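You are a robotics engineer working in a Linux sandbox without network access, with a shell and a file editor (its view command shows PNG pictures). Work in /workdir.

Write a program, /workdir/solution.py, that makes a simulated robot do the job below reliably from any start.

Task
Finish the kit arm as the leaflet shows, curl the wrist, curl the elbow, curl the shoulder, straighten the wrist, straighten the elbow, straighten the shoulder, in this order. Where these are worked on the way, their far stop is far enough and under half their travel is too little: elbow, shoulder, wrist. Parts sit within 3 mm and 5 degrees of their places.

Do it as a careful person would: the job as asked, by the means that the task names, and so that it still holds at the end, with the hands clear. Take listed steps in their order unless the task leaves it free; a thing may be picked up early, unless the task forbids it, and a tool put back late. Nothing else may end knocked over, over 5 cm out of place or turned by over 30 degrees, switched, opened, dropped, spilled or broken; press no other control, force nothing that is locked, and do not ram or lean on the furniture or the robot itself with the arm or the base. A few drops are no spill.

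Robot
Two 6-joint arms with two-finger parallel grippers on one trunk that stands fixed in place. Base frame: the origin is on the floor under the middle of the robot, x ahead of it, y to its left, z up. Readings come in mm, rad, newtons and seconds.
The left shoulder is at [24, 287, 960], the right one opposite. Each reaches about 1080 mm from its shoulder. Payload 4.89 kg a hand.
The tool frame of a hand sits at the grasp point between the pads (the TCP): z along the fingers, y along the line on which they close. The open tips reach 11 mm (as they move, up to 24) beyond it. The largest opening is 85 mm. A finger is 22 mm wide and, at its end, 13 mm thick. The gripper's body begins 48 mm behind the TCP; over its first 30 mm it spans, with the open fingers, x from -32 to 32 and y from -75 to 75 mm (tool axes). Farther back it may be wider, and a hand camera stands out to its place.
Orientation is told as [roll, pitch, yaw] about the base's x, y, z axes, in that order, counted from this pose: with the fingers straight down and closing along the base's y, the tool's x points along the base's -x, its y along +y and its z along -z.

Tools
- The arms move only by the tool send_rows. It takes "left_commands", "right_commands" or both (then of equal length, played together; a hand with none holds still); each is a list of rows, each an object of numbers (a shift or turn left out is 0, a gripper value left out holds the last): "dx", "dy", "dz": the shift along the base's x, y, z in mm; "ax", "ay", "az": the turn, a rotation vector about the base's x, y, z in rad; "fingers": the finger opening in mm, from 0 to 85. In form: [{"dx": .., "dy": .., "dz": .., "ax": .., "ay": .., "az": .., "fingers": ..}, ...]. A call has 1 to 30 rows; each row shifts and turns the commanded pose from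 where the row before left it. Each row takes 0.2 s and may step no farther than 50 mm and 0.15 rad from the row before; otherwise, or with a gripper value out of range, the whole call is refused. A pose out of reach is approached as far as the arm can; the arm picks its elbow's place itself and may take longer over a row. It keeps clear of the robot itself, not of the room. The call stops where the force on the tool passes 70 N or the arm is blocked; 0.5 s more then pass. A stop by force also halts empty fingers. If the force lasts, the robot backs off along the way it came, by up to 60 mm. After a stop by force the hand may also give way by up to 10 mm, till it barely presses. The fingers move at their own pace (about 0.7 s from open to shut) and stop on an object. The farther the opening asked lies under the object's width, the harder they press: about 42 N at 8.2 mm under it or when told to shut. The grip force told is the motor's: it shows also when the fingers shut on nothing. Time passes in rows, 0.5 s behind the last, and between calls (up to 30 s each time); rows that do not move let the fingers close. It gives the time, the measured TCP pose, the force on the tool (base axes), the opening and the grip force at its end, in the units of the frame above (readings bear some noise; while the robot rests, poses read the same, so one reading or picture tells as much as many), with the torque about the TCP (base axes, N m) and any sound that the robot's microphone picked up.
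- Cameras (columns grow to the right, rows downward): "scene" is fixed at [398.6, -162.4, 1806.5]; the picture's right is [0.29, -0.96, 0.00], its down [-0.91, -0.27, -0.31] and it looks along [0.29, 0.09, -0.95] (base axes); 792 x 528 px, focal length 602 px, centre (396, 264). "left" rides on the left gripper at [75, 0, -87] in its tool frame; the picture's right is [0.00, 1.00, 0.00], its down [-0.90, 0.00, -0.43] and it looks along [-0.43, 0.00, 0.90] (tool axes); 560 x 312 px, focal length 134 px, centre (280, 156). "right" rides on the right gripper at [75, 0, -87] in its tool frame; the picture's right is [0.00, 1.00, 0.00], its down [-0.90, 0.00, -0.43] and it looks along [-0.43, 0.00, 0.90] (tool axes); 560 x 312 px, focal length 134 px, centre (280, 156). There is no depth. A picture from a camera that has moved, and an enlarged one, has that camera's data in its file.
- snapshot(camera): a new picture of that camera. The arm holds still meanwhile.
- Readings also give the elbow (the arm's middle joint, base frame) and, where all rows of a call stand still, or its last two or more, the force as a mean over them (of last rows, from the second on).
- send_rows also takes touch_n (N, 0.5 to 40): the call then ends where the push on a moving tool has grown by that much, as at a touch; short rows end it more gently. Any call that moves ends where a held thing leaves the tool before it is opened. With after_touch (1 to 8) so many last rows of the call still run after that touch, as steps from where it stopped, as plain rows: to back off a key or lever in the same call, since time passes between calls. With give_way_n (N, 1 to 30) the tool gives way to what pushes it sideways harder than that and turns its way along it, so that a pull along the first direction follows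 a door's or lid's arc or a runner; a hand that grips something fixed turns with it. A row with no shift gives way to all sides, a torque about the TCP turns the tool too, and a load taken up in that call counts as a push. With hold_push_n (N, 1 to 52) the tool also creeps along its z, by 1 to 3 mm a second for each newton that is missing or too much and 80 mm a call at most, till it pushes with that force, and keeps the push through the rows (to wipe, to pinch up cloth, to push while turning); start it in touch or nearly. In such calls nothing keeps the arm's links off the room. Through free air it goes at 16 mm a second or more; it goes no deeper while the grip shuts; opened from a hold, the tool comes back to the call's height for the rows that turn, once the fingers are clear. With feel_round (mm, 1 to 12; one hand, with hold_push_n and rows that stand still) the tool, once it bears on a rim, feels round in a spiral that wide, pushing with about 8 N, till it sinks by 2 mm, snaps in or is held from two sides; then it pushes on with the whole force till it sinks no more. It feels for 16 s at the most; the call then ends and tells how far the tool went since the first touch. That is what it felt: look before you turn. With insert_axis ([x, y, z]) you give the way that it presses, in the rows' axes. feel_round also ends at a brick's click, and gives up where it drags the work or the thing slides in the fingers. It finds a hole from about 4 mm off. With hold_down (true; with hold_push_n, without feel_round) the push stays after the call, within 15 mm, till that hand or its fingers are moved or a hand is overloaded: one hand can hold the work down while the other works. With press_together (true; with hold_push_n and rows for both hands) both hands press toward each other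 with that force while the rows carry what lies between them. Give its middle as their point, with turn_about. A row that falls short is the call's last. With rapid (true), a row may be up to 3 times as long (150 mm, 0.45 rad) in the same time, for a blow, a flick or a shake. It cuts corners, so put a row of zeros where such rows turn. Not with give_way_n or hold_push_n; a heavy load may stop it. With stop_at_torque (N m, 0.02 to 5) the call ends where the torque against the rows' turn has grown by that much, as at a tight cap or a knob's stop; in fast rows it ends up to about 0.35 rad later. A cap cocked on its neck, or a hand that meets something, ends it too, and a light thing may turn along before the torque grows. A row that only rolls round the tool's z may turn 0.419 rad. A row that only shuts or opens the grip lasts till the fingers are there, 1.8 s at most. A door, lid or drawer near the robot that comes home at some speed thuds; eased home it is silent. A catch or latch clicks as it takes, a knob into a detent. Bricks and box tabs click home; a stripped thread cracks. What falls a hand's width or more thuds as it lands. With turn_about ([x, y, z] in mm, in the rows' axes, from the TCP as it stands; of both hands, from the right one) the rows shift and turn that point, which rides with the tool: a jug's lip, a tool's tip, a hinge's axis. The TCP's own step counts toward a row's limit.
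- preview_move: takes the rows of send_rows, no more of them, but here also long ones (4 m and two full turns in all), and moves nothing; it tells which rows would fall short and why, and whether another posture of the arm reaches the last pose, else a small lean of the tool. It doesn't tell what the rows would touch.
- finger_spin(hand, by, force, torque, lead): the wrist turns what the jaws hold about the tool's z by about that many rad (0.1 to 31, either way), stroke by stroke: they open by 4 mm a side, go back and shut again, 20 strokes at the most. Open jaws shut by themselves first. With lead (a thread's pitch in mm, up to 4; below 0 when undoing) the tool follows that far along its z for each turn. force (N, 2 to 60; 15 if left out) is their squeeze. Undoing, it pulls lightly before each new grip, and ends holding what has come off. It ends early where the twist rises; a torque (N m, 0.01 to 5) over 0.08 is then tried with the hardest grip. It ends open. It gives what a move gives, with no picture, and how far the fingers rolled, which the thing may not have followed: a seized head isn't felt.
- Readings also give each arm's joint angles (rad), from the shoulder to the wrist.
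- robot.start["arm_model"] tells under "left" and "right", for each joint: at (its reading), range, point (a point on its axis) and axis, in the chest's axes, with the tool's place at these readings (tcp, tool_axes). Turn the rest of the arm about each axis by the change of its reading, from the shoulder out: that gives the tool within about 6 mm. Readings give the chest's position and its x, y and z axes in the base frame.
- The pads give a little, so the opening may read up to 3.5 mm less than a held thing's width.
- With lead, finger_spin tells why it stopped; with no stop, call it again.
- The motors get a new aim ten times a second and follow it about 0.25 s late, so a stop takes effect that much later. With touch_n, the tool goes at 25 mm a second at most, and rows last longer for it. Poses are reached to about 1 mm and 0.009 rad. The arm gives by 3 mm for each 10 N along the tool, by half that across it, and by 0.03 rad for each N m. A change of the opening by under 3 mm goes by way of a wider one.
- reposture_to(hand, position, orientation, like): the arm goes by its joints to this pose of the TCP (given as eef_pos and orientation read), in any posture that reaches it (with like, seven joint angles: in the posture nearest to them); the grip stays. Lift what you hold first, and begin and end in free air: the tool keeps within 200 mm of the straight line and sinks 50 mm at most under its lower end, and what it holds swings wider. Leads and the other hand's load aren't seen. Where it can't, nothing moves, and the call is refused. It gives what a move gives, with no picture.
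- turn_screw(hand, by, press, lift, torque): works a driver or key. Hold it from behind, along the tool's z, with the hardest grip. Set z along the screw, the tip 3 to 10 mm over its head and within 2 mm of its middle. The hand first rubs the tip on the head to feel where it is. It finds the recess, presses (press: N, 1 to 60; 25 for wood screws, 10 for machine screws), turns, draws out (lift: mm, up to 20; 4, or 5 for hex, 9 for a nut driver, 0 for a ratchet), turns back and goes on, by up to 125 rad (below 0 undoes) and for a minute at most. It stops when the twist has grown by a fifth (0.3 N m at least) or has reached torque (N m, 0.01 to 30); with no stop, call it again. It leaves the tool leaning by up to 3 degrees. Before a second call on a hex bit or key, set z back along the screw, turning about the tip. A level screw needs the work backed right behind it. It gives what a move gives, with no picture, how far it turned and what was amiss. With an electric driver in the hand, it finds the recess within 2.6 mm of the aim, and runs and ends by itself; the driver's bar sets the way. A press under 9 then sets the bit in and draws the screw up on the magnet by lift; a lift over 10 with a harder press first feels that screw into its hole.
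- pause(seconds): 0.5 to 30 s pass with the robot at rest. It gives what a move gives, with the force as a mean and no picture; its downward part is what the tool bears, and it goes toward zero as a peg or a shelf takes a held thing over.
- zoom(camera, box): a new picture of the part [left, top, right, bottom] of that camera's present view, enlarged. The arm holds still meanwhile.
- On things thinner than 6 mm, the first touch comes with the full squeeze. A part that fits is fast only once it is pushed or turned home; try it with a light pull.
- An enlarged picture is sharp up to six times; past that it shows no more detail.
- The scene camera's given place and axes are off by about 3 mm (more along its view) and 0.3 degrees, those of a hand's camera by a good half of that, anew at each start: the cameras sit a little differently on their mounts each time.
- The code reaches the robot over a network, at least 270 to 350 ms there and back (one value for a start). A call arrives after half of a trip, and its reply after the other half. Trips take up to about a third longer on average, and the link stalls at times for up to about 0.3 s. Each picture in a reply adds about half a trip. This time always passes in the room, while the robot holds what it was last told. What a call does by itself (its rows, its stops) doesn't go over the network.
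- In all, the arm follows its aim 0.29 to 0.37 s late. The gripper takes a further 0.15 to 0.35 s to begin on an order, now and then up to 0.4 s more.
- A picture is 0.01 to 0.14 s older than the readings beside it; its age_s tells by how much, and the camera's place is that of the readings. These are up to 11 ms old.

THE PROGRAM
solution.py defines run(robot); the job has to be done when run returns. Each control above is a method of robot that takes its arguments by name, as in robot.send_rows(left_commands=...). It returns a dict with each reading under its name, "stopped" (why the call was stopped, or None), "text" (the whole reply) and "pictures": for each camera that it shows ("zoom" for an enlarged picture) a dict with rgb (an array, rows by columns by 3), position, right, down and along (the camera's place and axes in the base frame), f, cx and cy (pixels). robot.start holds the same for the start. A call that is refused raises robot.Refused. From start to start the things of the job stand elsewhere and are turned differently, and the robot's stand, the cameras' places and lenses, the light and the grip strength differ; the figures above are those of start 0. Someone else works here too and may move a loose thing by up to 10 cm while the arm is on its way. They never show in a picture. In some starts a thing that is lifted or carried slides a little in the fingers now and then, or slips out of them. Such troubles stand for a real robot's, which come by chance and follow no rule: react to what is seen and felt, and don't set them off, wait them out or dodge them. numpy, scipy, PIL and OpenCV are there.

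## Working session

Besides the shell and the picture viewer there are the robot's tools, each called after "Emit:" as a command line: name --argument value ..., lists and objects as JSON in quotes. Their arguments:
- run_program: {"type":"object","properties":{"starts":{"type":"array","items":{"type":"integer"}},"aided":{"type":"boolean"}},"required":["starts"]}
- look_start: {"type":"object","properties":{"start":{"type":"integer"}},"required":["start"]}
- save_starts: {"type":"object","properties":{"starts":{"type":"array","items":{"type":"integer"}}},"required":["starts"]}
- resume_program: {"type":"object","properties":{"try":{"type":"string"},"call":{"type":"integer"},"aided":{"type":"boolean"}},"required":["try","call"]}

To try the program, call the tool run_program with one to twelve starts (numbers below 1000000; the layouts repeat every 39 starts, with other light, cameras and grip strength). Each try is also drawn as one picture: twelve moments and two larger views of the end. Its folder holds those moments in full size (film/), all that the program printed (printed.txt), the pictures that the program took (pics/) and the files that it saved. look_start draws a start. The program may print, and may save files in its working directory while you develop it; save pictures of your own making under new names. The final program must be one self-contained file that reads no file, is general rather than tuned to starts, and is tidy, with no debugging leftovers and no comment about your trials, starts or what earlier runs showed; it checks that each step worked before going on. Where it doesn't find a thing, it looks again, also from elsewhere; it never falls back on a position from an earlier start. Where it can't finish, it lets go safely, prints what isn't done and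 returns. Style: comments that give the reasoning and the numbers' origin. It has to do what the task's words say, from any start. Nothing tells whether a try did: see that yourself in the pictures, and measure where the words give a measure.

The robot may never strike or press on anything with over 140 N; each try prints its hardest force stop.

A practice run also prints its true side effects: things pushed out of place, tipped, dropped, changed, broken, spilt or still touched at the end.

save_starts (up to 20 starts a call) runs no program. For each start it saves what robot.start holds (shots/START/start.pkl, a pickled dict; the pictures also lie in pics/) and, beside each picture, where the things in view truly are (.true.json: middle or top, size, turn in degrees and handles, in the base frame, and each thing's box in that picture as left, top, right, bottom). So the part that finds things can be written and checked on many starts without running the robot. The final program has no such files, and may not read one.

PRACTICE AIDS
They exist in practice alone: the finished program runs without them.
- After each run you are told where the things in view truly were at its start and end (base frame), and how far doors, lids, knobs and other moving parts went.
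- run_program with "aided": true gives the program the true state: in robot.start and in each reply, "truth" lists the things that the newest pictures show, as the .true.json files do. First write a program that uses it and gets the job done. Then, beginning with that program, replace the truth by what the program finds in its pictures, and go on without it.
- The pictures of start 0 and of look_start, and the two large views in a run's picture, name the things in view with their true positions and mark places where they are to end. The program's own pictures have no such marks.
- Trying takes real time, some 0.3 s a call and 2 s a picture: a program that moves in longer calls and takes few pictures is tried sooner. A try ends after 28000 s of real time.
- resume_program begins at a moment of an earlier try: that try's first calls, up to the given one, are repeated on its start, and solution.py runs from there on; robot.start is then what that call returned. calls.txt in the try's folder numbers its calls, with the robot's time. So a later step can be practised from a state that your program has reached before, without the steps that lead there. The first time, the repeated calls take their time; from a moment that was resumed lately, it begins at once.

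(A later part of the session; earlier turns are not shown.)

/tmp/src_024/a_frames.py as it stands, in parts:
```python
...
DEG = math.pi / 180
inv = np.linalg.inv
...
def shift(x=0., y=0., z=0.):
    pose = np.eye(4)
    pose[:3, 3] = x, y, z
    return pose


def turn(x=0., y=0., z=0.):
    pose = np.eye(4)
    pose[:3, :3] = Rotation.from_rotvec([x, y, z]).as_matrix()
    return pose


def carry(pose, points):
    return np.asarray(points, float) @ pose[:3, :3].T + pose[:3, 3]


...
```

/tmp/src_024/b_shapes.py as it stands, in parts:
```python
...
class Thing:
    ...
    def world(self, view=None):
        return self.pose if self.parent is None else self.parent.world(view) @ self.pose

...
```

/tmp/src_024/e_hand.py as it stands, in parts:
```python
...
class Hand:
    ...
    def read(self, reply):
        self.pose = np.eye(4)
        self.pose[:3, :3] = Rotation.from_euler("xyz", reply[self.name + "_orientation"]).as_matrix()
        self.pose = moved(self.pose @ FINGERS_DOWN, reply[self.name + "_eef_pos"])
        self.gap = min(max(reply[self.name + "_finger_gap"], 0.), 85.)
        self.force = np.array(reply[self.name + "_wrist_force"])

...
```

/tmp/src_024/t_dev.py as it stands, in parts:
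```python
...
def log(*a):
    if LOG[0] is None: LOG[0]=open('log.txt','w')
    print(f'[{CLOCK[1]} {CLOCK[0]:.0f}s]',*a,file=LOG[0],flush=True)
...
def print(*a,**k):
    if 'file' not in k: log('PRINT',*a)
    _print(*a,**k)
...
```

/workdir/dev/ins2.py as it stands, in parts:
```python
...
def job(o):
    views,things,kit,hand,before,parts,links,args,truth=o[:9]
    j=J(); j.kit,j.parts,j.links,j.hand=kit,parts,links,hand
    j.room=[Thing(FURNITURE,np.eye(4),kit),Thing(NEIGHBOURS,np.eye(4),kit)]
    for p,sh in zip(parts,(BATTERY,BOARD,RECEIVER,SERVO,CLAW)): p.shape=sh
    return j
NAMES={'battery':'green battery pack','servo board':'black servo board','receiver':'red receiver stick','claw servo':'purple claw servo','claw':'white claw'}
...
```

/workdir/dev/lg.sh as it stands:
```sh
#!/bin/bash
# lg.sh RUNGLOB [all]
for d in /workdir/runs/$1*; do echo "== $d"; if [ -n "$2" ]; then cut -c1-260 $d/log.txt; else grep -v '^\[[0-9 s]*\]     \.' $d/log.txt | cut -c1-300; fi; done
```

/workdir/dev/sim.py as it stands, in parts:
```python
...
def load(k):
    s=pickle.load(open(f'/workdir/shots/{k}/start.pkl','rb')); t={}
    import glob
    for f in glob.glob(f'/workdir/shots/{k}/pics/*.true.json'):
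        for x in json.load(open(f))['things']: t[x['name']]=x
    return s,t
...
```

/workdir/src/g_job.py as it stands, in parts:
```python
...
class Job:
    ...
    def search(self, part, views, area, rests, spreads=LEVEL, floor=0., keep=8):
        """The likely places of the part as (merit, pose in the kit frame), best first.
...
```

Emit:
run_program --starts '[20,21,22,23,24,25,26,27,28]' --aided true

```text
start 20: the program ran to its end; ended at 551 s after 246 calls; force stops 0; side effects: none; picture: runs/024_start20/film.png
truly, at the start (base frame, mm): green battery pack middle [396.0, 2.0, 751.0], turned 137.0 degrees; black servo board middle [655.0, 284.0, 751.0], turned 11.0 degrees; red receiver stick middle [495.0, -37.0, 751.0], turned 64.0 degrees; purple claw servo middle [319.0, -18.0, 758.0], turned 146.0 degrees; white claw middle [457.0, -129.0, 769.0], turned 106.0 degrees; wrist middle [607.0, 30.0, 997.0], turned to 0.0 degrees (shut 0.0, open 50.0); elbow middle [607.0, 30.0, 948.0], turned to 0.0 degrees (shut 0.0, open 80.0); shoulder middle [607.0, 30.0, 872.0], turned to 0.0 degrees (shut 0.0, open 30.0); kit arm leaflet middle [738.0, -114.0, 875.0], turned -135.0 degrees
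truly, at the end (base frame, mm): green battery pack middle [710.0, 76.0, 757.0], turned -135.0 degrees; black servo board middle [656.0, 129.0, 763.0], turned -135.0 degrees; red receiver stick middle [652.0, 125.0, 774.0], turned -135.0 degrees; purple claw servo middle [606.0, 29.0, 1015.0], turned -135.0 degrees; white claw middle [606.0, 29.0, 1043.0], turned -135.0 degrees; wrist middle [606.0, 29.0, 997.0], turned to 0.8 degrees (shut 0.0, open 50.0); elbow middle [607.0, 30.0, 948.0], turned to 0.1 degrees (shut 0.0, open 80.0); shoulder middle [607.0, 30.0, 872.0], turned to 0.0 degrees (shut 0.0, open 30.0)
truly, parts that move: wrist turns from 0 (shut) to 50 (open) degrees: 0 at the start, 0 to 50 on the way, 0.8 at the end; elbow turns from 0 (shut) to 80 (open) degrees: 0 at the start, 0 to 80 on the way, 0.1 at the end; shoulder turns from 0 (shut) to 30 (open) degrees: 0 at the start, 0 to 30 on the way, 0 at the end
done

start 21: the program ran to its end; ended at 535 s after 240 calls; force stops 0; side effects: none; picture: runs/024_start21/film.png
truly, at the start (base frame, mm): green battery pack middle [578.0, 82.0, 751.0], turned -122.0 degrees; black servo board middle [694.0, 159.0, 751.0], turned -22.0 degrees; red receiver stick middle [494.0, -14.0, 750.0], turned -116.0 degrees; purple claw servo middle [725.0, 92.0, 758.0], turned 99.0 degrees; white claw middle [494.0, -88.0, 768.0], turned -56.0 degrees; wrist middle [642.0, -77.0, 997.0], turned to 0.0 degrees (shut 0.0, open 50.0); elbow middle [642.0, -77.0, 948.0], turned to 0.0 degrees (shut 0.0, open 80.0); shoulder middle [642.0, -77.0, 872.0], turned to 0.0 degrees (shut 0.0, open 30.0)
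truly, at the end (base frame, mm): green battery pack middle [745.0, -31.0, 757.0], turned 45.0 degrees; black servo board middle [692.0, 22.0, 763.0], turned -135.0 degrees; red receiver stick middle [688.0, 18.0, 774.0], turned 45.0 degrees; purple claw servo middle [639.0, -79.0, 1015.0], turned 45.0 degrees; white claw middle [639.0, -80.0, 1043.0], turned -135.0 degrees; wrist middle [640.0, -79.0, 997.0], turned to 1.1 degrees (shut 0.0, open 50.0); elbow middle [641.0, -78.0, 948.0], turned to 0.1 degrees (shut 0.0, open 80.0); shoulder middle [642.0, -77.0, 872.0], turned to 0.9 degrees (shut 0.0, open 30.0)
truly, parts that move: wrist turns from 0 (shut) to 50 (open) degrees: 0 at the start, 0 to 50 on the way, 1.1 at the end; elbow turns from 0 (shut) to 80 (open) degrees: 0 at the start, 0 to 80 on the way, 0.1 at the end; shoulder turns from 0 (shut) to 30 (open) degrees: 0 at the start, 0 to 30 on the way, 0.9 at the end
done

start 22: the program ran to its end; ended at 464 s after 207 calls; force stops 0; side effects: none; picture: runs/024_start22/film.png
truly, at the start (base frame, mm): green battery pack middle [549.0, -189.0, 752.0], turned 10.0 degrees; black servo board middle [466.0, -81.0, 751.0], turned -43.0 degrees; red receiver stick middle [574.0, 42.0, 750.0], turned -129.0 degrees; purple claw servo middle [607.0, 76.0, 758.0], turned -164.0 degrees; white claw middle [380.0, -176.0, 768.0], turned 56.0 degrees; wrist middle [642.0, -77.0, 997.0], turned to 0.0 degrees (shut 0.0, open 50.0); elbow middle [642.0, -77.0, 948.0], turned to 0.0 degrees (shut 0.0, open 80.0); shoulder middle [642.0, -77.0, 872.0], turned to 0.0 degrees (shut 0.0, open 30.0)
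truly, at the end (base frame, mm): green battery pack middle [745.0, -30.0, 757.0], turned -135.0 degrees; black servo board middle [692.0, 23.0, 763.0], turned -135.0 degrees; red receiver stick middle [688.0, 19.0, 775.0], turned 45.0 degrees; purple claw servo middle [642.0, -77.0, 1015.0], turned -135.0 degrees; white claw middle [641.0, -77.0, 1043.0], turned 45.0 degrees; wrist middle [642.0, -77.0, 997.0], turned to 0.8 degrees (shut 0.0, open 50.0); elbow middle [642.0, -77.0, 948.0], turned to 0.1 degrees (shut 0.0, open 80.0); shoulder middle [642.0, -77.0, 872.0], turned to 0.0 degrees (shut 0.0, open 30.0)
truly, parts that move: wrist turns from 0 (shut) to 50 (open) degrees: 0 at the start, 0 to 50 on the way, 0.8 at the end; elbow turns from 0 (shut) to 80 (open) degrees: 0 at the start, 0 to 80 on the way, 0.1 at the end; shoulder turns from 0 (shut) to 30 (open) degrees: 0 at the start, 0 to 30 on the way, 0 at the end
done

start 23: the program ran to its end; ended at 543 s after 244 calls; force stops 0; side effects: none; picture: runs/024_start23/film.png
truly, at the start (base frame, mm): green battery pack middle [496.0, 125.0, 751.0], turned 52.0 degrees; black servo board middle [572.0, 186.0, 751.0], turned 35.0 degrees; red receiver stick middle [414.0, -146.0, 751.0], turned 117.0 degrees; purple claw servo middle [423.0, 76.0, 758.0], turned -87.0 degrees; white claw middle [368.0, -16.0, 768.0], turned 2.0 degrees; wrist middle [571.0, -6.0, 997.0], turned to 0.0 degrees (shut 0.0, open 50.0); elbow middle [571.0, -6.0, 948.0], turned to 0.0 degrees (shut 0.0, open 80.0); shoulder middle [571.0, -6.0, 872.0], turned to 0.0 degrees (shut 0.0, open 30.0); kit arm leaflet middle [704.0, -206.0, 875.0], turned -137.0 degrees
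truly, at the end (base frame, mm): green battery pack middle [673.0, 40.0, 757.0], turned 45.0 degrees; black servo board middle [621.0, 93.0, 763.0], turned -135.0 degrees; red receiver stick middle [617.0, 89.0, 774.0], turned 45.0 degrees; purple claw servo middle [571.0, -6.0, 1015.0], turned -135.0 degrees; white claw middle [570.0, -7.0, 1043.0], turned 45.0 degrees; wrist middle [571.0, -6.0, 997.0], turned to 0.8 degrees (shut 0.0, open 50.0); elbow middle [571.0, -6.0, 948.0], turned to 0.1 degrees (shut 0.0, open 80.0); shoulder middle [571.0, -6.0, 872.0], turned to 0.0 degrees (shut 0.0, open 30.0)
truly, parts that move: wrist turns from 0 (shut) to 50 (open) degrees: 0 at the start, 0 to 50 on the way, 0.8 at the end; elbow turns from 0 (shut) to 80 (open) degrees: 0 at the start, 0 to 80 on the way, 0.1 at the end; shoulder turns from 0 (shut) to 30 (open) degrees: 0 at the start, 0 to 30 on the way, 0 at the end
the servo board is no longer where it was
done

start 24: the program ran to its end; ended at 471 s after 214 calls; force stops 0; side effects: none; picture: runs/024_start24/film.png
truly, at the start (base frame, mm): green battery pack middle [566.0, 88.0, 751.0], turned 34.0 degrees; black servo board middle [673.0, 226.0, 751.0], turned -72.0 degrees; red receiver stick middle [768.0, 292.0, 750.0], turned -61.0 degrees; purple claw servo middle [452.0, -46.0, 758.0], turned 126.0 degrees; white claw middle [503.0, 15.0, 768.0], turned 129.0 degrees; wrist middle [713.0, 65.0, 997.0], turned to 0.0 degrees (shut 0.0, open 50.0); elbow middle [713.0, 65.0, 948.0], turned to 0.0 degrees (shut 0.0, open 80.0); shoulder middle [713.0, 65.0, 872.0], turned to 0.0 degrees (shut 0.0, open 30.0)
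truly, at the end (base frame, mm): green battery pack middle [815.0, 111.0, 757.0], turned 45.0 degrees; black servo board middle [762.0, 164.0, 763.0], turned -135.0 degrees; red receiver stick middle [758.0, 160.0, 775.0], turned -135.0 degrees; purple claw servo middle [712.0, 64.0, 1015.0], turned -135.0 degrees; white claw middle [711.0, 63.0, 1043.0], turned 45.0 degrees; wrist middle [712.0, 64.0, 997.0], turned to 0.8 degrees (shut 0.0, open 50.0); elbow middle [712.0, 65.0, 948.0], turned to 0.6 degrees (shut 0.0, open 80.0); shoulder middle [713.0, 65.0, 872.0], turned to 0.0 degrees (shut 0.0, open 30.0)
truly, parts that move: wrist turns from 0 (shut) to 50 (open) degrees: 0 at the start, 0 to 50 on the way, 0.8 at the end; elbow turns from 0 (shut) to 80 (open) degrees: 0 at the start, 0 to 80 on the way, 0.6 at the end; shoulder turns from 0 (shut) to 30 (open) degrees: 0 at the start, 0 to 30 on the way, 0 at the end
done

start 25: the program ran to its end; ended at 512 s after 223 calls; force stops 0; side effects: none; picture: runs/024_start25/film.png
truly, at the start (base frame, mm): green battery pack middle [545.0, -58.0, 752.0], turned -172.0 degrees; black servo board middle [619.0, 200.0, 751.0], turned 121.0 degrees; red receiver stick middle [798.0, 231.0, 750.0], turned -9.0 degrees; purple claw servo middle [585.0, 76.0, 758.0], turned -75.0 degrees; white claw middle [507.0, 41.0, 768.0], turned -53.0 degrees; wrist middle [677.0, 30.0, 997.0], turned to 0.0 degrees (shut 0.0, open 50.0); elbow middle [677.0, 30.0, 948.0], turned to 0.0 degrees (shut 0.0, open 80.0); shoulder middle [677.0, 30.0, 872.0], turned to 0.0 degrees (shut 0.0, open 30.0)
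truly, at the end (base frame, mm): green battery pack middle [780.0, 76.0, 757.0], turned -135.0 degrees; black servo board middle [727.0, 129.0, 763.0], turned -135.0 degrees; red receiver stick middle [723.0, 125.0, 775.0], turned -135.0 degrees; purple claw servo middle [677.0, 29.0, 1015.0], turned 45.0 degrees; white claw middle [677.0, 29.0, 1043.0], turned -135.0 degrees; wrist middle [677.0, 29.0, 997.0], turned to 0.8 degrees (shut 0.0, open 50.0); elbow middle [677.0, 30.0, 948.0], turned to 0.1 degrees (shut 0.0, open 80.0); shoulder middle [677.0, 30.0, 872.0], turned to 0.0 degrees (shut 0.0, open 30.0)
truly, parts that move: wrist turns from 0 (shut) to 50 (open) degrees: 0 at the start, 0 to 50 on the way, 0.8 at the end; elbow turns from 0 (shut) to 80 (open) degrees: 0 at the start, 0 to 80 on the way, 0.1 at the end; shoulder turns from 0 (shut) to 30 (open) degrees: 0 at the start, 0 to 30 on the way, 0 at the end
done

start 26: the program ran to its end; ended at 578 s after 272 calls; force stops 0; side effects: none; picture: runs/024_start26/film.png
truly, at the start (base frame, mm): green battery pack middle [476.0, -174.0, 752.0], turned 75.0 degrees; black servo board middle [749.0, 50.0, 751.0], turned -14.0 degrees; red receiver stick middle [455.0, -84.0, 750.0], turned 122.0 degrees; purple claw servo middle [568.0, 84.0, 758.0], turned 6.0 degrees; white claw middle [516.0, 30.0, 768.0], turned -129.0 degrees; wrist middle [607.0, -112.0, 997.0], turned to 0.0 degrees (shut 0.0, open 50.0); elbow middle [607.0, -112.0, 948.0], turned to 0.0 degrees (shut 0.0, open 80.0); shoulder middle [607.0, -112.0, 872.0], turned to 0.0 degrees (shut 0.0, open 30.0)
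truly, at the end (base frame, mm): green battery pack middle [710.0, -66.0, 757.0], turned -135.0 degrees; black servo board middle [656.0, -13.0, 763.0], turned -135.0 degrees; red receiver stick middle [652.0, -17.0, 774.0], turned 45.0 degrees; purple claw servo middle [605.0, -114.0, 1015.0], turned -135.0 degrees; white claw middle [604.0, -114.0, 1043.0], turned -135.0 degrees; wrist middle [605.0, -113.0, 997.0], turned to 0.9 degrees (shut 0.0, open 50.0); elbow middle [606.0, -112.0, 948.0], turned to 1.2 degrees (shut 0.0, open 80.0); shoulder middle [607.0, -112.0, 872.0], turned to 0.0 degrees (shut 0.0, open 30.0)
truly, parts that move: wrist turns from 0 (shut) to 50 (open) degrees: 0 at the start, 0 to 50 on the way, 0.9 at the end; elbow turns from 0 (shut) to 80 (open) degrees: 0 at the start, 0 to 80 on the way, 1.2 at the end; shoulder turns from 0 (shut) to 30 (open) degrees: 0 at the start, 0 to 30 on the way, 0 at the end
the left hand was stopped: stopped in row 7 (left hand): the held thing left the tool; the commanded pose is now the measured one
done

start 27: the program ran to its end; ended at 476 s after 226 calls; force stops 0; side effects: none; picture: runs/024_start27/film.png
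truly, at the start (base frame, mm): green battery pack middle [676.0, 208.0, 751.0], turned 51.0 degrees; black servo board middle [567.0, 116.0, 751.0], turned -176.0 degrees; red receiver stick middle [374.0, -59.0, 750.0], turned -167.0 degrees; purple claw servo middle [481.0, -100.0, 759.0], turned -146.0 degrees; white claw middle [474.0, 7.0, 768.0], turned -103.0 degrees; wrist middle [642.0, -6.0, 997.0], turned to 0.0 degrees (shut 0.0, open 50.0); elbow middle [642.0, -6.0, 948.0], turned to 0.0 degrees (shut 0.0, open 80.0); shoulder middle [642.0, -6.0, 872.0], turned to 0.0 degrees (shut 0.0, open 30.0); kit arm leaflet middle [762.0, -201.0, 875.0], turned -137.0 degrees
truly, at the end (base frame, mm): green battery pack middle [744.0, 41.0, 757.0], turned -135.0 degrees; black servo board middle [692.0, 93.0, 763.0], turned -135.0 degrees; red receiver stick middle [688.0, 89.0, 775.0], turned 45.0 degrees; purple claw servo middle [641.0, -6.0, 1015.0], turned 45.0 degrees; white claw middle [641.0, -7.0, 1043.0], turned -136.0 degrees; wrist middle [642.0, -6.0, 997.0], turned to 0.9 degrees (shut 0.0, open 50.0); elbow middle [642.0, -6.0, 948.0], turned to 0.1 degrees (shut 0.0, open 80.0); shoulder middle [642.0, -6.0, 872.0], turned to 0.0 degrees (shut 0.0, open 30.0)
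truly, parts that move: wrist turns from 0 (shut) to 50 (open) degrees: 0 at the start, 0 to 50 on the way, 0.9 at the end; elbow turns from 0 (shut) to 80 (open) degrees: 0 at the start, 0 to 80 on the way, 0.1 at the end; shoulder turns from 0 (shut) to 30 (open) degrees: 0 at the start, 0 to 30 on the way, 0 at the end
done

start 28: the program ran to its end; ended at 2910 s after 715 calls; force stops 0; side effects: none; picture: runs/024_start28/film.png
truly, at the start (base frame, mm): green battery pack middle [373.0, -77.0, 751.0], turned 43.0 degrees; black servo board middle [562.0, 124.0, 751.0], turned -44.0 degrees; red receiver stick middle [347.0, -152.0, 750.0], turned -51.0 degrees; white claw middle [520.0, -155.0, 769.0], turned 177.0 degrees; wrist middle [607.0, -41.0, 997.0], turned to 0.0 degrees (shut 0.0, open 50.0); elbow middle [607.0, -41.0, 948.0], turned to 0.0 degrees (shut 0.0, open 80.0); shoulder middle [607.0, -41.0, 872.0], turned to 0.0 degrees (shut 0.0, open 30.0)
truly, at the end (base frame, mm): green battery pack middle [709.0, 5.0, 757.0], turned 45.0 degrees; black servo board middle [656.0, 58.0, 763.0], turned -135.0 degrees; red receiver stick middle [652.0, 54.0, 775.0], turned -135.0 degrees; purple claw servo middle [607.0, -41.0, 1015.0], turned 45.0 degrees; white claw middle [792.0, -29.0, 759.0], turned 51.0 degrees; wrist middle [607.0, -41.0, 997.0], turned to 0.0 degrees (shut 0.0, open 50.0); elbow middle [607.0, -41.0, 948.0], turned to 0.0 degrees (shut 0.0, open 80.0); shoulder middle [607.0, -41.0, 872.0], turned to 0.0 degrees (shut 0.0, open 30.0)
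truly, parts that move: wrist turns from 0 (shut) to 50 (open) degrees: 0 at the start, 0 to 13.5 on the way, 0 at the end; elbow turns from 0 (shut) to 80 (open) degrees: 0 at the start, 0 to 0 on the way, 0 at the end; shoulder turns from 0 (shut) to 30 (open) degrees: 0 at the start, 0 to 0 on the way, 0 at the end
the claw does not sit in its place
the claw is not to be seen
the claw is not to be seen
the claw is not to be seen
the claw is not to be seen
the claw is not to be seen
stopped: the kit could not be finished
not done: fit the claw, curl the wrist, curl the elbow, curl the shoulder, straighten the wrist, straighten the elbow, straighten the shoulder
```

```bash
cd /workdir; dev/lg.sh 024_start28 | grep -v 'search\|free_hand' | cut -c1-230 | sed -n 2,48p
```

```text
[5 6s] find_kit ->  kit 610.7 -36.8 745.2 | -0.0 -0.0 -44.8 true [607.0, -41.0, 827.0] cam [ 74.9  -0.9 -87.7] share 0.35 ov0-2 cpu 5
[12 6s] take_stock ->  battery True err [2.9 3.  3.7] yaw 0.6 tilt 0/0; servo board True err [3.5 4.  3.5] yaw 0.4 tilt 0/0; receiver True err [3.8 3.1 2.7] yaw 0.6 tilt 0/0; claw servo True err [3.5 5.  3.2] yaw -0.3 tilt 0/0; cl
[12 6s] plan battery ->  battery left w37/49 t[10, 10] h7.0/-0  cpu 2
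[21 53s] survey ->  kit 606.9 -41.2 741.6 | -0.0 -0.0 -44.8 true [607.0, -41.0, 827.0] cam [ 76.3  -0.2 -86.8] share 0.69 ov9-14 cpu 7
[21 53s] plan battery ->  battery left w37/49 t[10, 10] h7.0/0  cpu 2
[23 62s] confirm battery ->  True err [-0.8 -0.9  0.4] yaw 0.5 tilt 0/0 share 0.65 ov15-15 cpu 1
[31 78s] pick_up battery ->  gap 36.6  cpu 0
[34 86s] measure_load battery ->  moved 0.4 -0.0 -1.0 | -0.1 -0.1 -0.3 err [-0.5 -1.  -1.1] yaw -0.3 tilt 0/0 angles 0.0/0.0 0.0/0.0 0.0/0.0 kit 607.0 -41.5 741.6 | -0.0 -0.0 -44.9 share 0.63 ov16-16 cpu 0
[41 96s] lower_in battery ->  True at 1.0 -0.7 2.5 | -0.1 0.0 -0.2 catches 0  cpu 0
[44 100s] check_seat battery left ->  True at 0.2 0.1 -0.8 | 0.6 -0.1 -0.0 err [-0.  -0.1 -0.2] yaw 0.1 tilt 1/0 ev 0.67 share 0.72 ov17-17 cpu 0
[44 100s] plan servo board ->  servo board left w46/58 t[0, 0] h7.0/0  cpu 0
[46 105s] confirm servo board ->  True err [ 0.7 -0.8 -0. ] yaw 0.4 tilt 0/0 share 0.40 ov18-18 cpu 1
[52 119s] pick_up servo board ->  gap 46.1  cpu 0
[55 124s] measure_load servo board ->  moved -0.6 0.0 -0.2 | -0.2 -0.2 0.2 err [-0.1 -1.  -0.6] yaw 0.1 tilt 0/0 angles 0.0/0.0 0.0/0.0 0.0/0.0 kit 606.8 -41.5 741.6 | -0.0 -0.0 -44.9 share 0.55 ov19-19 cpu 0
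[62 135s] lower_in servo board ->  True at 0.2 0.2 -0.9 | -0.1 -0.0 -0.1 catches 1  cpu 0
[65 139s] check_seat servo board left ->  True at 0.0 0.0 0.0 | 0.0 0.0 0.0 err [ 0.2 -0.2  0. ] yaw 0.2 tilt 0/0 ev 0.56 share 0.57 ov20-20 cpu 0
[65 139s] plan receiver ->  receiver left w16/28 t[0, 0] h5.0/-0  cpu 1
[67 147s] confirm receiver ->  True err [ 0.6 -0.1 -0.6] yaw 0.7 tilt 0/0 share 0.71 ov21-21 cpu 1
[73 160s] pick_up receiver ->  gap 16.3  cpu 0
[76 167s] measure_load receiver ->  moved 0.3 -0.0 0.5 | -0.0 -0.3 0.2 err [-0.3  0.5  0.1] yaw 0.6 tilt 0/0 angles 0.0/0.0 0.0/0.0 0.0/0.0 kit 607.0 -41.3 741.6 | -0.0 -0.0 -44.8 share 0.73 ov22-22 cpu 0
[87 182s] lower_in receiver ->  True at 0.2 -0.2 1.0 | -0.3 0.1 -0.2 catches 2  cpu 0
[90 186s] check_seat receiver left ->  True at 0.0 0.0 0.0 | 0.0 0.0 0.0 err [-0.3 -0.8 -1.2] yaw 0.2 tilt 0/0 ev 0.70 share 0.71 ov23-23 cpu 0
[90 186s] plan claw servo ->  claw servo left w12/24 t[0, 0] h9.0/0  cpu 1
[92 191s] confirm claw servo ->  True err [ 0.3 -0.3 -0.4] yaw 0.2 tilt 0/0 share 0.57 ov24-24 cpu 1
[98 204s] pick_up claw servo ->  gap 12.1  cpu 0
[100 209s] measure_load claw servo ->  moved 0.3 -0.0 0.0 | -0.0 -0.1 -0.0 err [-0.3  0.7 -0. ] yaw 0.4 tilt 0/0 angles 0.2/0.0 0.4/0.0 0.1/0.0 kit 607.4 -40.1 741.6 | -0.0 -0.0 -44.8 share 0.36 ov25-25 cpu 1
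[112 227s] lower_in claw servo ->  True at -0.0 0.3 -0.6 | 0.1 -0.1 0.2 catches 3  cpu 0
[115 230s] check_seat claw servo left ->  True at 0.0 0.0 0.0 | 0.0 0.0 0.0 err [ 0.8 -0.   0.1] yaw 0.1 tilt 0/1 ev 0.50 share 0.57 ov26-26 cpu 1
[115 230s] plan claw ->  claw left w19/31 t[0, 0] h12.0/0  cpu 1
[118 243s] confirm claw ->  True err [-1.3  0.2 -1.4] yaw 0.1 tilt 0/0 share 0.48 ov27-27 cpu 1
[124 256s] pick_up claw ->  gap 19.1  cpu 0
[126 261s] measure_load claw ->  moved -0.3 -0.0 0.2 | 0.0 0.7 -0.0 err [-0.7 -0.5 -1. ] yaw 0.2 tilt 0/0 angles 0.1/0.0 -1.0/0.0 -0.5/0.6 kit 606.0 -41.7 741.6 | -0.0 -0.0 -44.8 share 0.50 ov28-28 cpu 0
[137 277s] lower_in claw ->  False at 1.1 0.3 5.2 | 0.2 -0.2 -0.0 catches 3  cpu 0
[139 278s] measure_load claw ->  moved -0.3 -0.0 0.2 | 0.0 0.7 -0.2 err [-0.9 -0.5 -1.3] yaw 0.0 tilt 1/2 angles 0.2/0.0 -0.6/0.0 -0.2/5.8 kit 606.2 -41.9 741.6 | -0.0 -0.0 -44.8 share 0.48 ov29-29 cpu 0
[149 293s] lower_in claw ->  False at 1.0 -0.1 4.7 | 0.1 -0.5 -0.1 catches 3  cpu 0
[151 295s] measure_load claw ->  moved -0.4 -0.0 0.3 | 0.0 0.7 -0.2 err [-1.2 -0.3 -1. ] yaw -0.0 tilt 1/1 angles -0.2/0.0 0.1/0.0 0.9/9.4 kit 606.1 -42.2 741.6 | -0.0 -0.0 -44.8 share 0.50 ov30-30 cpu 0
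[161 309s] lower_in claw ->  True at 0.6 -0.4 4.4 | 0.4 -0.2 0.2 catches 3  cpu 0
[164 313s] check_seat claw left ->  False at 1.1 0.4 -0.1 | 1.3 -1.3 1.2 err [-185.6  -13.1  283.5] yaw -4.7 tilt 1/90 ev 0.50 share 0.22 ov31-31 cpu 0
[164 313s] PRINT the claw does not sit in its place
[168 321s] measure_arm ->  angles -0.2/0.0 0.4/0.0 12.2/12.7 share 0.64 ov32-33 cpu 3
[168 321s]   bend plan wrist left w30 to 0 z=[ 0.98  0.   -0.17]
[175 340s] swing wrist ->  angles -0.2/0.0 0.4/0.0 0.0/0.0  cpu 0
[178 342s] measure_arm ->  angles -0.1/0.0 0.1/0.0 0.1/0.0 share 0.62 ov34-35 cpu 3
[180 348s] check_seat claw left ->  False at 0.6 0.3 0.2 | -0.4 1.1 0.5 err [-186.1  -13.5  283.8] yaw -5.3 tilt 2/90 ev 0.50 share 0.13 ov36-36 cpu 0
[184 356s] inspect claw ->  w 0.3 err [-189.1   -9.5  288.3] yaw -5.6 tilt 14/90 share 0.40 ov37-38 cpu 28
[199 388s] changed_areas ->  [[665.0, 57.0], [375.0, -75.0], [563.0, 128.0], [717.0, 8.0], [785.0, -13.0], [524.0, -155.0], [353.0, -145.0], [746.0, 130.0], [702.0, -88.0], [637.0, 89.0]] share 0.40 ov39-44 cpu 1
[203 414s] inspect claw ->  w -6.5 err [ 0.8 -0.2  0.1] yaw -84.0 tilt 90/90 share 0.22 ov45-46 cpu 30
```

```bash
cd /workdir; dev/lg.sh 024_start28 all | sed -n '/^\[124 256s\] pick_up/,/^\[164 313s\] check_seat/p' | cut -c1-170; python - <<'EOF'
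import cv2,numpy as np
a=[cv2.resize(cv2.imread(f'runs/024_start28/ov_{k:03d}.jpg'),(760,424)) for k in (25,28,29,30,45,46)]
cv2.imwrite('/tmp/v.png',np.vstack([np.hstack(a[k:k+2]) for k in (0,2,4)]))
EOF
```

```text
[124 256s] pick_up claw ->  gap 19.1  cpu 0
[125 261s]     . l 17   [607.2, -40.7, 1074.4] F [-0.4, -0.1, 0.1] T [-0.02, 0.02, -0.02] gap 19.1 36.4  
[126 261s] measure_load claw ->  moved -0.3 -0.0 0.2 | 0.0 0.7 -0.0 err [-0.7 -0.5 -1. ] yaw 0.2 tilt 0/0 angles 0.1/0.0 -1.0/0.0 -0.5/0.6 kit 606.0 -41.7 741.6 | -0.0 -0
[127 264s]     . l 3   [607.6, -41.5, 1063.8] F [-0.4, -1.0, 0.2] T [0.04, -0.01, -0.02] gap 19.1 36.9  
[128 265s]     . l 1   [608.0, -39.2, 1063.6] F [0.4, -0.6, 0.0] T [-0.01, 0.02, -0.01] gap 19.1 36.9  
[129 266s]     . l 1   [608.1, -40.2, 1064.2] F [-0.1, -0.2, -0.5] T [0.03, -0.04, 0.0] gap 19.1 36.5  
[130 267s]     . l 2   [608.0, -40.0, 1061.9] F [-1.1, 0.7, -0.1] T [0.03, -0.03, -0.01] gap 19.1 36.7  
[131 269s]     . l 2   [607.8, -40.1, 1058.4] F [1.3, -0.7, -0.3] T [-0.02, 0.0, 0.0] gap 19.1 36.6  
[132 270s]     . l 2   [607.5, -40.9, 1055.2] F [0.2, -0.9, 0.6] T [0.03, 0.05, -0.01] gap 19.1 36.6  
[133 271s]     . l 2   [608.1, -39.9, 1052.4] F [0.7, 0.4, 0.8] T [-0.01, 0.0, -0.01] gap 19.1 36.6  
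[134 273s]     . l 2   [607.8, -40.2, 1052.0] F [-0.9, -0.1, 6.1] T [-0.06, 0.1, 0.01] gap 19.1 36.7  
[135 274s]     . l 2   [607.5, -40.9, 1051.3] F [-1.2, -0.8, 8.8] T [-0.06, 0.13, 0.02] gap 19.1 36.3  
[136 275s]     . l 2   [607.0, -41.5, 1050.8] F [-4.5, -1.8, 16.0] T [-0.08, 0.31, 0.03] gap 19.1 36.8  
[137 277s]     . l 1   [607.2, -40.9, 1051.2] F [-0.3, -1.1, 2.7] T [-0.03, 0.04, 0.01] gap 19.1 36.5  
[137 277s] lower_in claw ->  False at 1.1 0.3 5.2 | 0.2 -0.2 -0.0 catches 3  cpu 0
[138 278s]     . l 5   [609.0, -38.7, 1076.1] F [0.0, -1.2, 0.2] T [0.03, 0.03, 0.0] gap 19.1 37.0  
[139 278s] measure_load claw ->  moved -0.3 -0.0 0.2 | 0.0 0.7 -0.2 err [-0.9 -0.5 -1.3] yaw 0.0 tilt 1/2 angles 0.2/0.0 -0.6/0.0 -0.2/5.8 kit 606.2 -41.9 741.6 | -0.0 -0
[140 281s]     . l 3   [606.6, -41.7, 1064.2] F [-0.4, 0.9, 0.9] T [0.0, -0.02, -0.02] gap 19.1 36.8  
[141 282s]     . l 2   [606.9, -41.4, 1061.3] F [-0.6, 0.6, -1.1] T [-0.01, 0.0, -0.02] gap 19.1 37.0  
[142 284s]     . l 2   [606.7, -41.5, 1057.9] F [-1.2, 0.1, -0.4] T [-0.01, 0.0, 0.01] gap 19.1 36.7  
[143 285s]     . l 2   [606.5, -41.2, 1054.9] F [-0.3, 0.0, -0.1] T [0.0, -0.05, -0.04] gap 19.1 36.6  
[144 286s]     . l 2   [606.4, -41.6, 1052.4] F [0.4, -0.2, -0.7] T [0.01, 0.0, -0.02] gap 19.1 36.8  
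[145 288s]     . l 2   [606.1, -41.5, 1051.3] F [0.1, 0.7, 3.5] T [-0.02, 0.08, -0.02] gap 19.1 36.5  
[146 289s]     . l 2   [606.4, -41.8, 1051.0] F [-2.5, -1.1, 10.6] T [-0.03, 0.24, 0.0] gap 19.1 36.7  
[147 290s]     . l 2   [606.3, -41.9, 1050.8] F [-2.5, -1.5, 12.6] T [-0.05, 0.22, 0.03] gap 19.1 37.2  
[148 292s]     . l 2   [605.7, -42.7, 1050.1] F [-3.1, -2.9, 18.0] T [-0.2, 0.25, 0.03] gap 19.1 36.9  
[149 293s]     . l 1   [606.2, -41.7, 1050.7] F [0.5, -2.2, 6.4] T [-0.14, 0.03, 0.0] gap 19.1 36.5  
[149 293s] lower_in claw ->  False at 1.0 -0.1 4.7 | 0.1 -0.5 -0.1 catches 3  cpu 0
[150 295s]     . l 5   [607.6, -40.6, 1075.3] F [0.8, 0.1, 0.2] T [0.0, 0.02, 0.0] gap 19.1 36.3  
[151 295s] measure_load claw ->  moved -0.4 -0.0 0.3 | 0.0 0.7 -0.2 err [-1.2 -0.3 -1. ] yaw -0.0 tilt 1/1 angles -0.2/0.0 0.1/0.0 0.9/9.4 kit 606.1 -42.2 741.6 | -0.0 -0
[152 297s]     . l 3   [606.6, -42.1, 1064.3] F [0.4, -0.1, 0.2] T [0.0, 0.02, -0.02] gap 19.1 36.3  
[153 298s]     . l 2   [605.4, -41.7, 1060.8] F [-0.3, 0.8, -0.6] T [0.01, -0.02, 0.0] gap 19.1 37.3  
[154 300s]     . l 2   [606.1, -42.2, 1058.9] F [0.8, 0.3, -0.2] T [0.03, 0.03, -0.03] gap 19.1 37.1  
[155 301s]     . l 2   [605.8, -43.0, 1055.6] F [-0.2, -1.0, 0.5] T [0.04, 0.02, 0.0] gap 19.1 36.7  
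[156 302s]     . l 2   [604.8, -42.8, 1052.7] F [-0.2, 0.4, -0.6] T [-0.01, 0.02, -0.05] gap 19.1 37.0  
[157 304s]     . l 2   [605.2, -42.3, 1050.9] F [-0.4, 0.1, 4.0] T [-0.01, 0.04, 0.03] gap 19.1 36.8  
[158 305s]     . l 2   [604.9, -42.5, 1050.5] F [-2.1, -2.4, 7.7] T [-0.11, 0.1, 0.01] gap 19.1 36.7  
[159 306s]     . l 2   [604.8, -43.4, 1050.2] F [-2.4, -0.9, 11.1] T [-0.06, 0.21, 0.0] gap 19.1 36.7  
[160 308s]     . l 2   [604.4, -43.9, 1049.7] F [-4.4, -3.5, 17.6] T [-0.14, 0.32, 0.01] gap 19.1 37.1  
[161 309s]     . l 1   [604.7, -42.9, 1050.3] F [-1.0, -2.0, 6.0] T [-0.09, 0.09, 0.0] gap 19.1 36.8  
[161 309s] lower_in claw ->  True at 0.6 -0.4 4.4 | 0.4 -0.2 0.2 catches 3  cpu 0
[162 311s]     . l 3  31.2 [604.5, -42.8, 1050.7] F [-0.3, 0.2, 0.5] T [0.02, 0.01, -0.01] gap 30.8 0.1  heard: thud
[163 313s]     . l 4   [604.0, -43.4, 1103.0] F [-0.4, 0.0, -0.2] T [0.01, 0.06, 0.01] gap 30.8 0.1  
[164 313s] check_seat claw left ->  False at 1.1 0.4 -0.1 | 1.3 -1.3 1.2 err [-185.6  -13.1  283.5] yaw -4.7 tilt 1/90 ev 0.50 share 0.22 ov31-31 cpu 0
```

View /tmp/v.png

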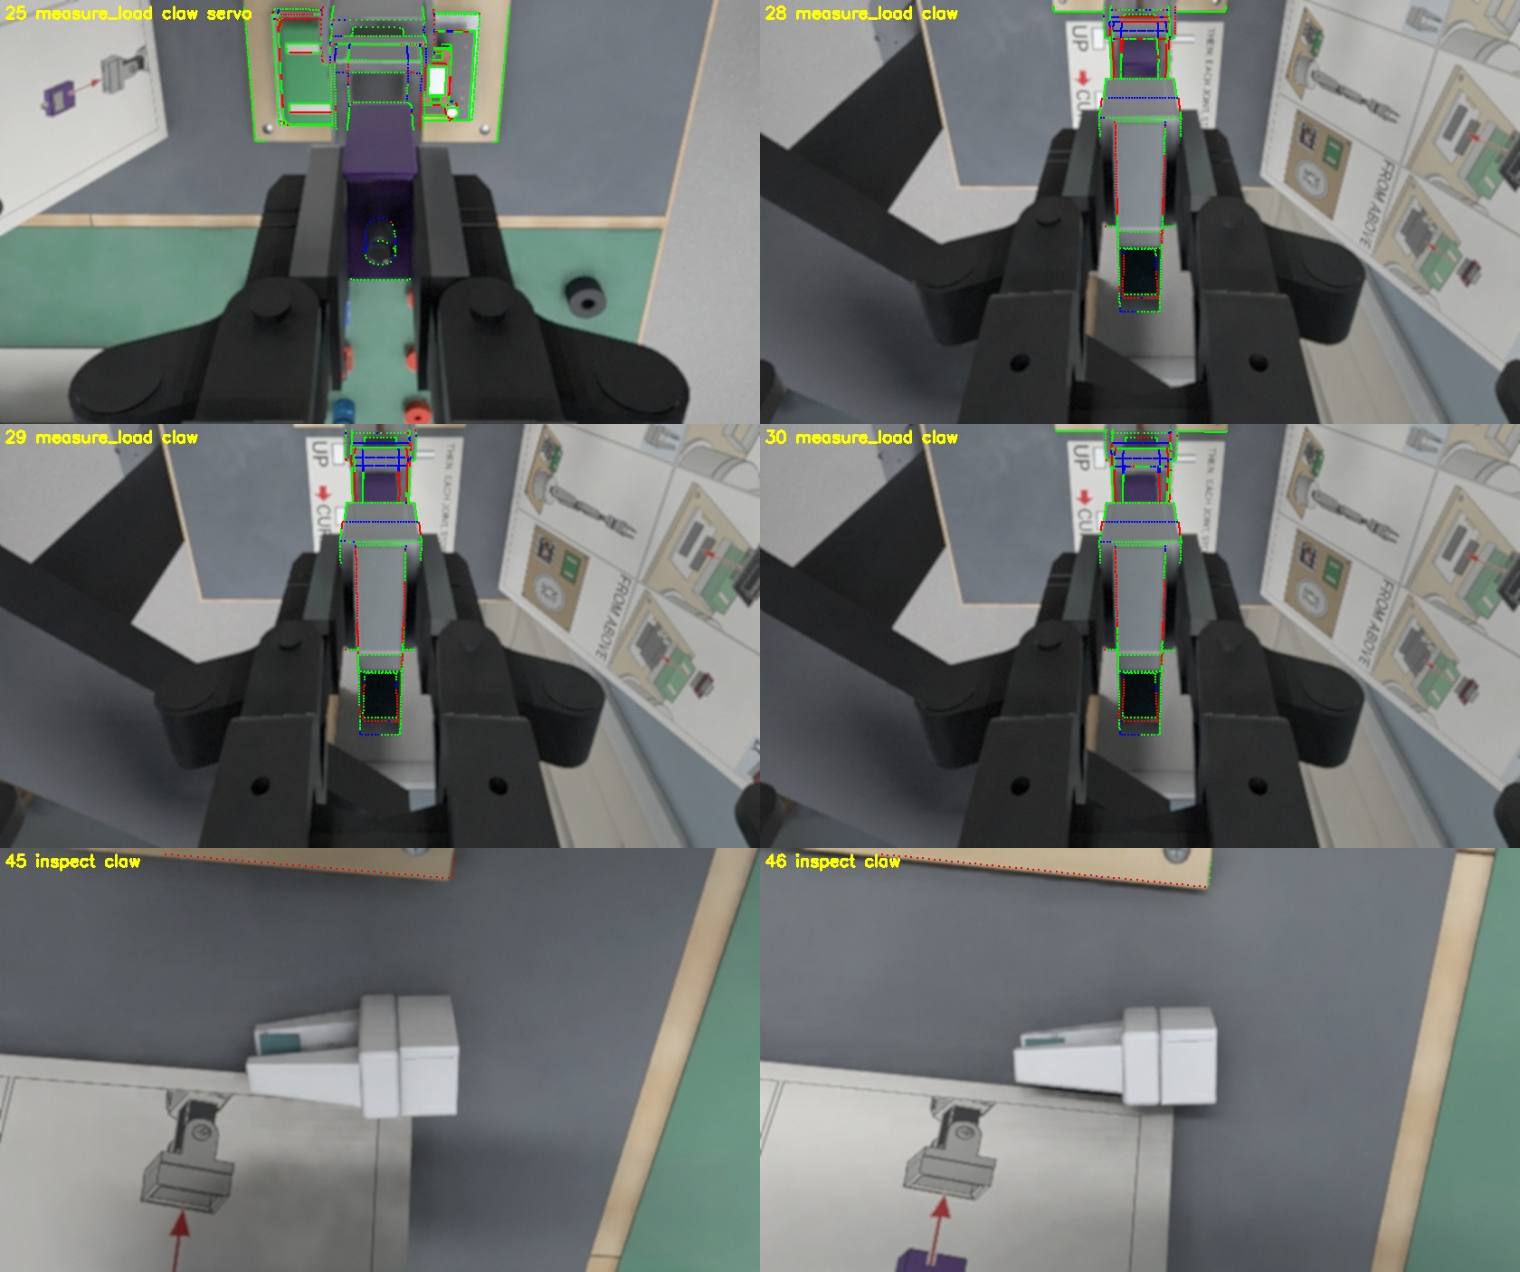

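```bash
cd /workdir; python - <<'EOF'
import re,glob,numpy as np,collections
rows=collections.defaultdict(list)
for f in sorted(glob.glob('runs/0[12]*/log.txt')):
    if int(f[5:8])<18: continue
    ml=None
    for l in open(f):
        if ' measure_load ' in l and 'FAIL' not in l: ml=l
        m=re.search(r'lower_in (.*?) ->  (True|False) at (\S+) (\S+) (\S+) \|.*catches (\d)',l)
        if m: rows[m[1]].append((f[5:-8],m[2]=='True',float(m[3]),float(m[4]),float(m[5]),int(m[6]),ml))
for n,rank in (('battery',0),('servo board',1),('receiver',2),('claw servo',3),('claw',4)):
    r=rows[n]; a=np.array([x[2:5] for x in r]); print(n,len(r),'fail',sum(not x[1] for x in r),'no snap',sum(x[1] and x[5]<rank for x in r),'xy sd',a[:,:2].std(0).round(2),'z pct',np.percentile(a[:,2],[1,50,90,99]).round(1))
    if rank>2:
        for x in r:
            if not x[1] or x[5]<rank: print('   ',x[:6],re.search(r'err.*?\]',x[6])[0],re.search(r'angles.*?kit',x[6])[0])
EOF
```

```text
battery 65 fail 1 no snap 0 xy sd [0.51 0.36] z pct [0.5 2.8 3.4 5.2]
servo board 67 fail 1 no snap 0 xy sd [0.47 0.32] z pct [-0.9 -0.1  0.4  3. ]
receiver 63 fail 0 no snap 24 xy sd [0.35 0.28] z pct [-1.1  1.   1.7  2.4]
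claw servo 60 fail 2 no snap 0 xy sd [0.61 0.32] z pct [-1.7 -0.7 -0.1  8.2]
    ('018_start12', False, -1.8, 0.6, 8.2, 2) err [ 0.2 -1.  -1.7] angles 0.1/0.0 0.2/0.0 -0.4/0.0 kit
    ('018_start12', False, -2.0, -0.1, 8.2, 2) err [ 0.1 -1.4 -1.6] angles 0.2/0.0 0.0/0.0 -0.4/-0.0 kit
claw 62 fail 5 no snap 2 xy sd [0.66 0.31] z pct [-0.7 -0.1  3.9  5.3]
    ('020_start95', False, 0.6, 0.6, 5.4, 3) err [ 0.2 -0.8 -0.6] angles -0.3/-0.0 -0.5/-0.0 -2.3/-0.0 kit
    ('020_start95', False, 1.0, 0.3, 5.1, 3) err [-0.2 -1.1 -0.9] angles -0.6/0.0 0.4/0.0 -0.5/4.6 kit
    ('020_start95', False, -0.3, -0.1, 4.9, 3) err [-0.4 -1.7 -0.5] angles -0.7/0.0 1.1/0.0 -0.3/8.3 kit
    ('020_start95', True, 2.7, 0.4, 4.3, 3) err [-0.2 -0.7 -1.3] angles -1.0/0.0 2.1/0.0 0.7/10.6 kit
    ('024_start28', False, 1.1, 0.3, 5.2, 3) err [-0.7 -0.5 -1. ] angles 0.1/0.0 -1.0/0.0 -0.5/0.6 kit
    ('024_start28', False, 1.0, -0.1, 4.7, 3) err [-0.9 -0.5 -1.3] angles 0.2/0.0 -0.6/0.0 -0.2/5.8 kit
    ('024_start28', True, 0.6, -0.4, 4.4, 3) err [-1.2 -0.3 -1. ] angles -0.2/0.0 0.1/0.0 0.9/9.4 kit
```

```bash
cd /workdir; cat > dev/ml1.py <<'EOF'
ARGS=__import__('sys').argv[1:]; __name__='x'
exec(open('/workdir/dev/ins2.py').read())
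def state(o):
    j=job(o)
    for x,p,par in o[4]: x.pose,x.parent=p,par
    return j
def true_seat(j,part,t):
    sh=t['shoulder']; K=shift(*sh['pivot'][:2],742)@turn(z=math.atan2(sh['axis'][1],sh['axis'][0]))
    T=K@shift(z=85)@turn(x=t['shoulder']['now']*DEG)@shift(z=85)@turn(x=t['elbow']['now']*DEG)@shift(z=70)@turn(x=t['wrist']['now']*DEG)@shift(z=17.5)
    return (T if part.rank==3 else T@shift(z=17.5))[:3,3],K
def errors(j,part,t):
    s,K=true_seat(j,part,t); R=K[:3,:3]
    es=((part.host.world()@part.seats[0])[:3,3]-s)@R; ep=(carry(part.world(),part.shape.middle)-t[NAMES[part.name]]['centre'])@R
    return es,ep
def samples():
    for f in sorted(glob.glob('/workdir/runs/0[12]*/snap_*_measure_load.pkl')):
        if int(f[14:17])<19: continue
        o=load(f)
        if o[7][0].rank>2: yield f,o
if ARGS==['a']:
  for f,o in samples():
    j=job(o); part=o[7][0]; es,ep=errors(j,part,o[8]); tx=(inv(j.kit.pose)@j.hand.pose)[:3,0]
    print(f[14:-17],part.name[-5:],j.hand.name[0],tx.round(1),'seat',es.round(1),'part',ep.round(1),'rel',(ep-es).round(1),[o[8][n]['now'] for n in('shoulder','elbow','wrist')],[round(l.angle/DEG,1) for l in j.links])
EOF
python dev/ml1.py a > /tmp/ml.txt; wc -l /tmp/ml.txt; python - <<'EOF'
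import re,numpy as np
L=open('/tmp/ml.txt').read().split('\n')[:-1]
def v(l,k): return np.array(re.search(k+r' \[(.*?)\]',l)[1].split(),float)
for n in ('servo',' claw'):
    S=[l for l in L if n in l[:45]]
    for k in ('seat','part','rel'):
        a=np.array([v(l,k) for l in S]); print(n,len(S),k,a.mean(0).round(2),a.std(0).round(2),abs(a).max(0))
    for l in S:
        if abs(v(l,'rel')[:2]).max()>1.5: print('  ',l)
EOF
```

```text
104 /tmp/ml.txt
servo 50 seat [ 0.07 -0.16 -0.49] [0.34 0.4  0.29] [1.1 1.  1.7]
servo 50 part [ 0.1  -0.14 -0.62] [0.44 0.85 0.49] [1.6 2.  1.9]
servo 50 rel [ 0.03  0.01 -0.12] [0.46 0.68 0.46] [1.2 1.6 1.1]
   024_start20/snap_115 servo l [-0. -1.  0.] seat [-0.1 -0.4 -0.8] part [ 0.   1.1 -0.9] rel [ 0.1  1.6 -0.1] [0.0, 0.0, 0.0] [-0.3, 0.3, 0.2]
 claw 54 seat [ 0.06  0.38 -0.44] [0.4  1.35 0.31] [1.2 4.7 1.7]
 claw 54 part [-0.03 -0.61 -0.81] [0.4  1.01 0.42] [1.7 2.5 1.9]
 claw 54 rel [-0.09 -1.01 -0.38] [0.42 1.67 0.53] [1.  5.8 1.6]
   019_start48/snap_750 claw l [0. 1. 0.] seat [-0.1  1.  -0.2] part [ 0.1 -1.  -1.1] rel [ 0.1 -2.  -1. ] [0.0, 0.0, 0.3] [0.4, -1.2, 0.2]
   020_start81/snap_306 claw l [-0.  1.  0.] seat [ 0.8  1.  -0.4] part [-0.1 -0.6 -0.6] rel [-0.8 -1.6 -0.2] [-0.0, -0.0, -0.0] [-0.3, -0.5, 0.3]
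   020_start85/snap_190 claw l [-0.   1.   0.2] seat [ 0.   0.5 -0.4] part [-0.  -1.2 -0.8] rel [-0.  -1.7 -0.4] [-0.0, -0.0, 0.0] [-0.3, 0.5, -1.3]
   020_start95/snap_226 claw r [ 0.  1. -0.] seat [ 0.1  2.3 -0.3] part [ 0.2 -0.8 -0.6] rel [ 0.1 -3.2 -0.3] [-0.0, -0.0, -0.0] [-0.3, -0.5, -2.3]
   020_start95/snap_237 claw r [ 0.   1.  -0.1] seat [ 0.2  3.5 -0.1] part [-0.2 -1.1 -0.9] rel [-0.4 -4.6 -0.8] [0.0, 0.0, 4.6] [-0.6, 0.4, -0.5]
   020_start95/snap_248 claw r [ 0.  1. -0.] seat [0.  4.1 0.1] part [-0.4 -1.7 -0.5] rel [-0.5 -5.8 -0.7] [0.0, 0.0, 8.3] [-0.7, 1.1, -0.3]
   020_start95/snap_260 claw r [0. 1. 0.] seat [-0.3  4.7  0.3] part [-0.2 -0.7 -1.3] rel [ 0.1 -5.4 -1.6] [0.0, 0.0, 10.6] [-1.0, 2.1, 0.7]
   022_start167/snap_289 claw r [ 0.  -1.  -0.2] seat [-0.2  0.  -0.8] part [ 0.6  1.9 -0.2] rel [0.8 1.9 0.6] [0.0, 0.0, 0.3] [-0.1, 0.4, 0.5]
   022_start170/snap_190 claw l [-0.  1. -0.] seat [-0.  -2.9 -0.6] part [ 0.4 -1.1 -0.8] rel [ 0.4  1.8 -0.2] [0.1, 0.1, 0.0] [0.9, -0.5, -0.5]
   023_start203/snap_167 claw l [0. 1. 0.] seat [ 0.   0.2 -0.4] part [-0.1 -1.8 -1.2] rel [-0.1 -2.1 -0.8] [0.0, 0.0, 0.0] [-0.0, -0.9, 0.4]
   023_start204/snap_177 claw r [ 0. -1. -0.] seat [-0.4  0.1 -0.6] part [-0.3  1.7 -0.5] rel [0.2 1.6 0.1] [0.0, 0.0, 0.1] [0.0, -0.2, -0.9]
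   023_start208/snap_207 claw l [0.  1.  0.2] seat [ 0.4  0.8 -0.5] part [ 0.3 -0.8 -1.4] rel [-0.1 -1.6 -0.9] [0.0, 0.0, 0.0] [-0.2, 0.1, -0.8]
   024_start25/snap_126 claw l [ 0.  1. -0.] seat [ 0.9  0.  -0.4] part [-0.  -2.  -1.7] rel [-0.9 -2.1 -1.3] [-0.0, -0.0, -0.0] [-0.4, 0.2, -0.9]
   024_start27/snap_129 claw l [ 0.  1. -0.] seat [-0.4  0.6 -0.3] part [-0.3 -1.4 -1. ] rel [ 0.  -2.  -0.8] [-0.0, -0.0, -0.0] [0.0, 0.4, -1.0]
   024_start28/snap_126 claw l [ 0.  1. -0.] seat [-0.2  1.  -0.4] part [-0.1 -0.8 -1. ] rel [ 0.1 -1.8 -0.6] [0.0, 0.0, 0.6] [0.1, -1.0, -0.5]
   024_start28/snap_139 claw l [-0.  1. -0.] seat [ 0.1  3.1 -0.2] part [-0.3 -1.  -1.3] rel [-0.3 -4.1 -1.1] [0.0, 0.0, 5.8] [0.2, -0.6, -0.2]
   024_start28/snap_151 claw l [-0.  1. -0.] seat [0.3 4.1 0. ] part [-0.6 -1.1 -1. ] rel [-0.9 -5.2 -1.1] [0.0, 0.0, 9.4] [-0.2, 0.1, 0.9]
```

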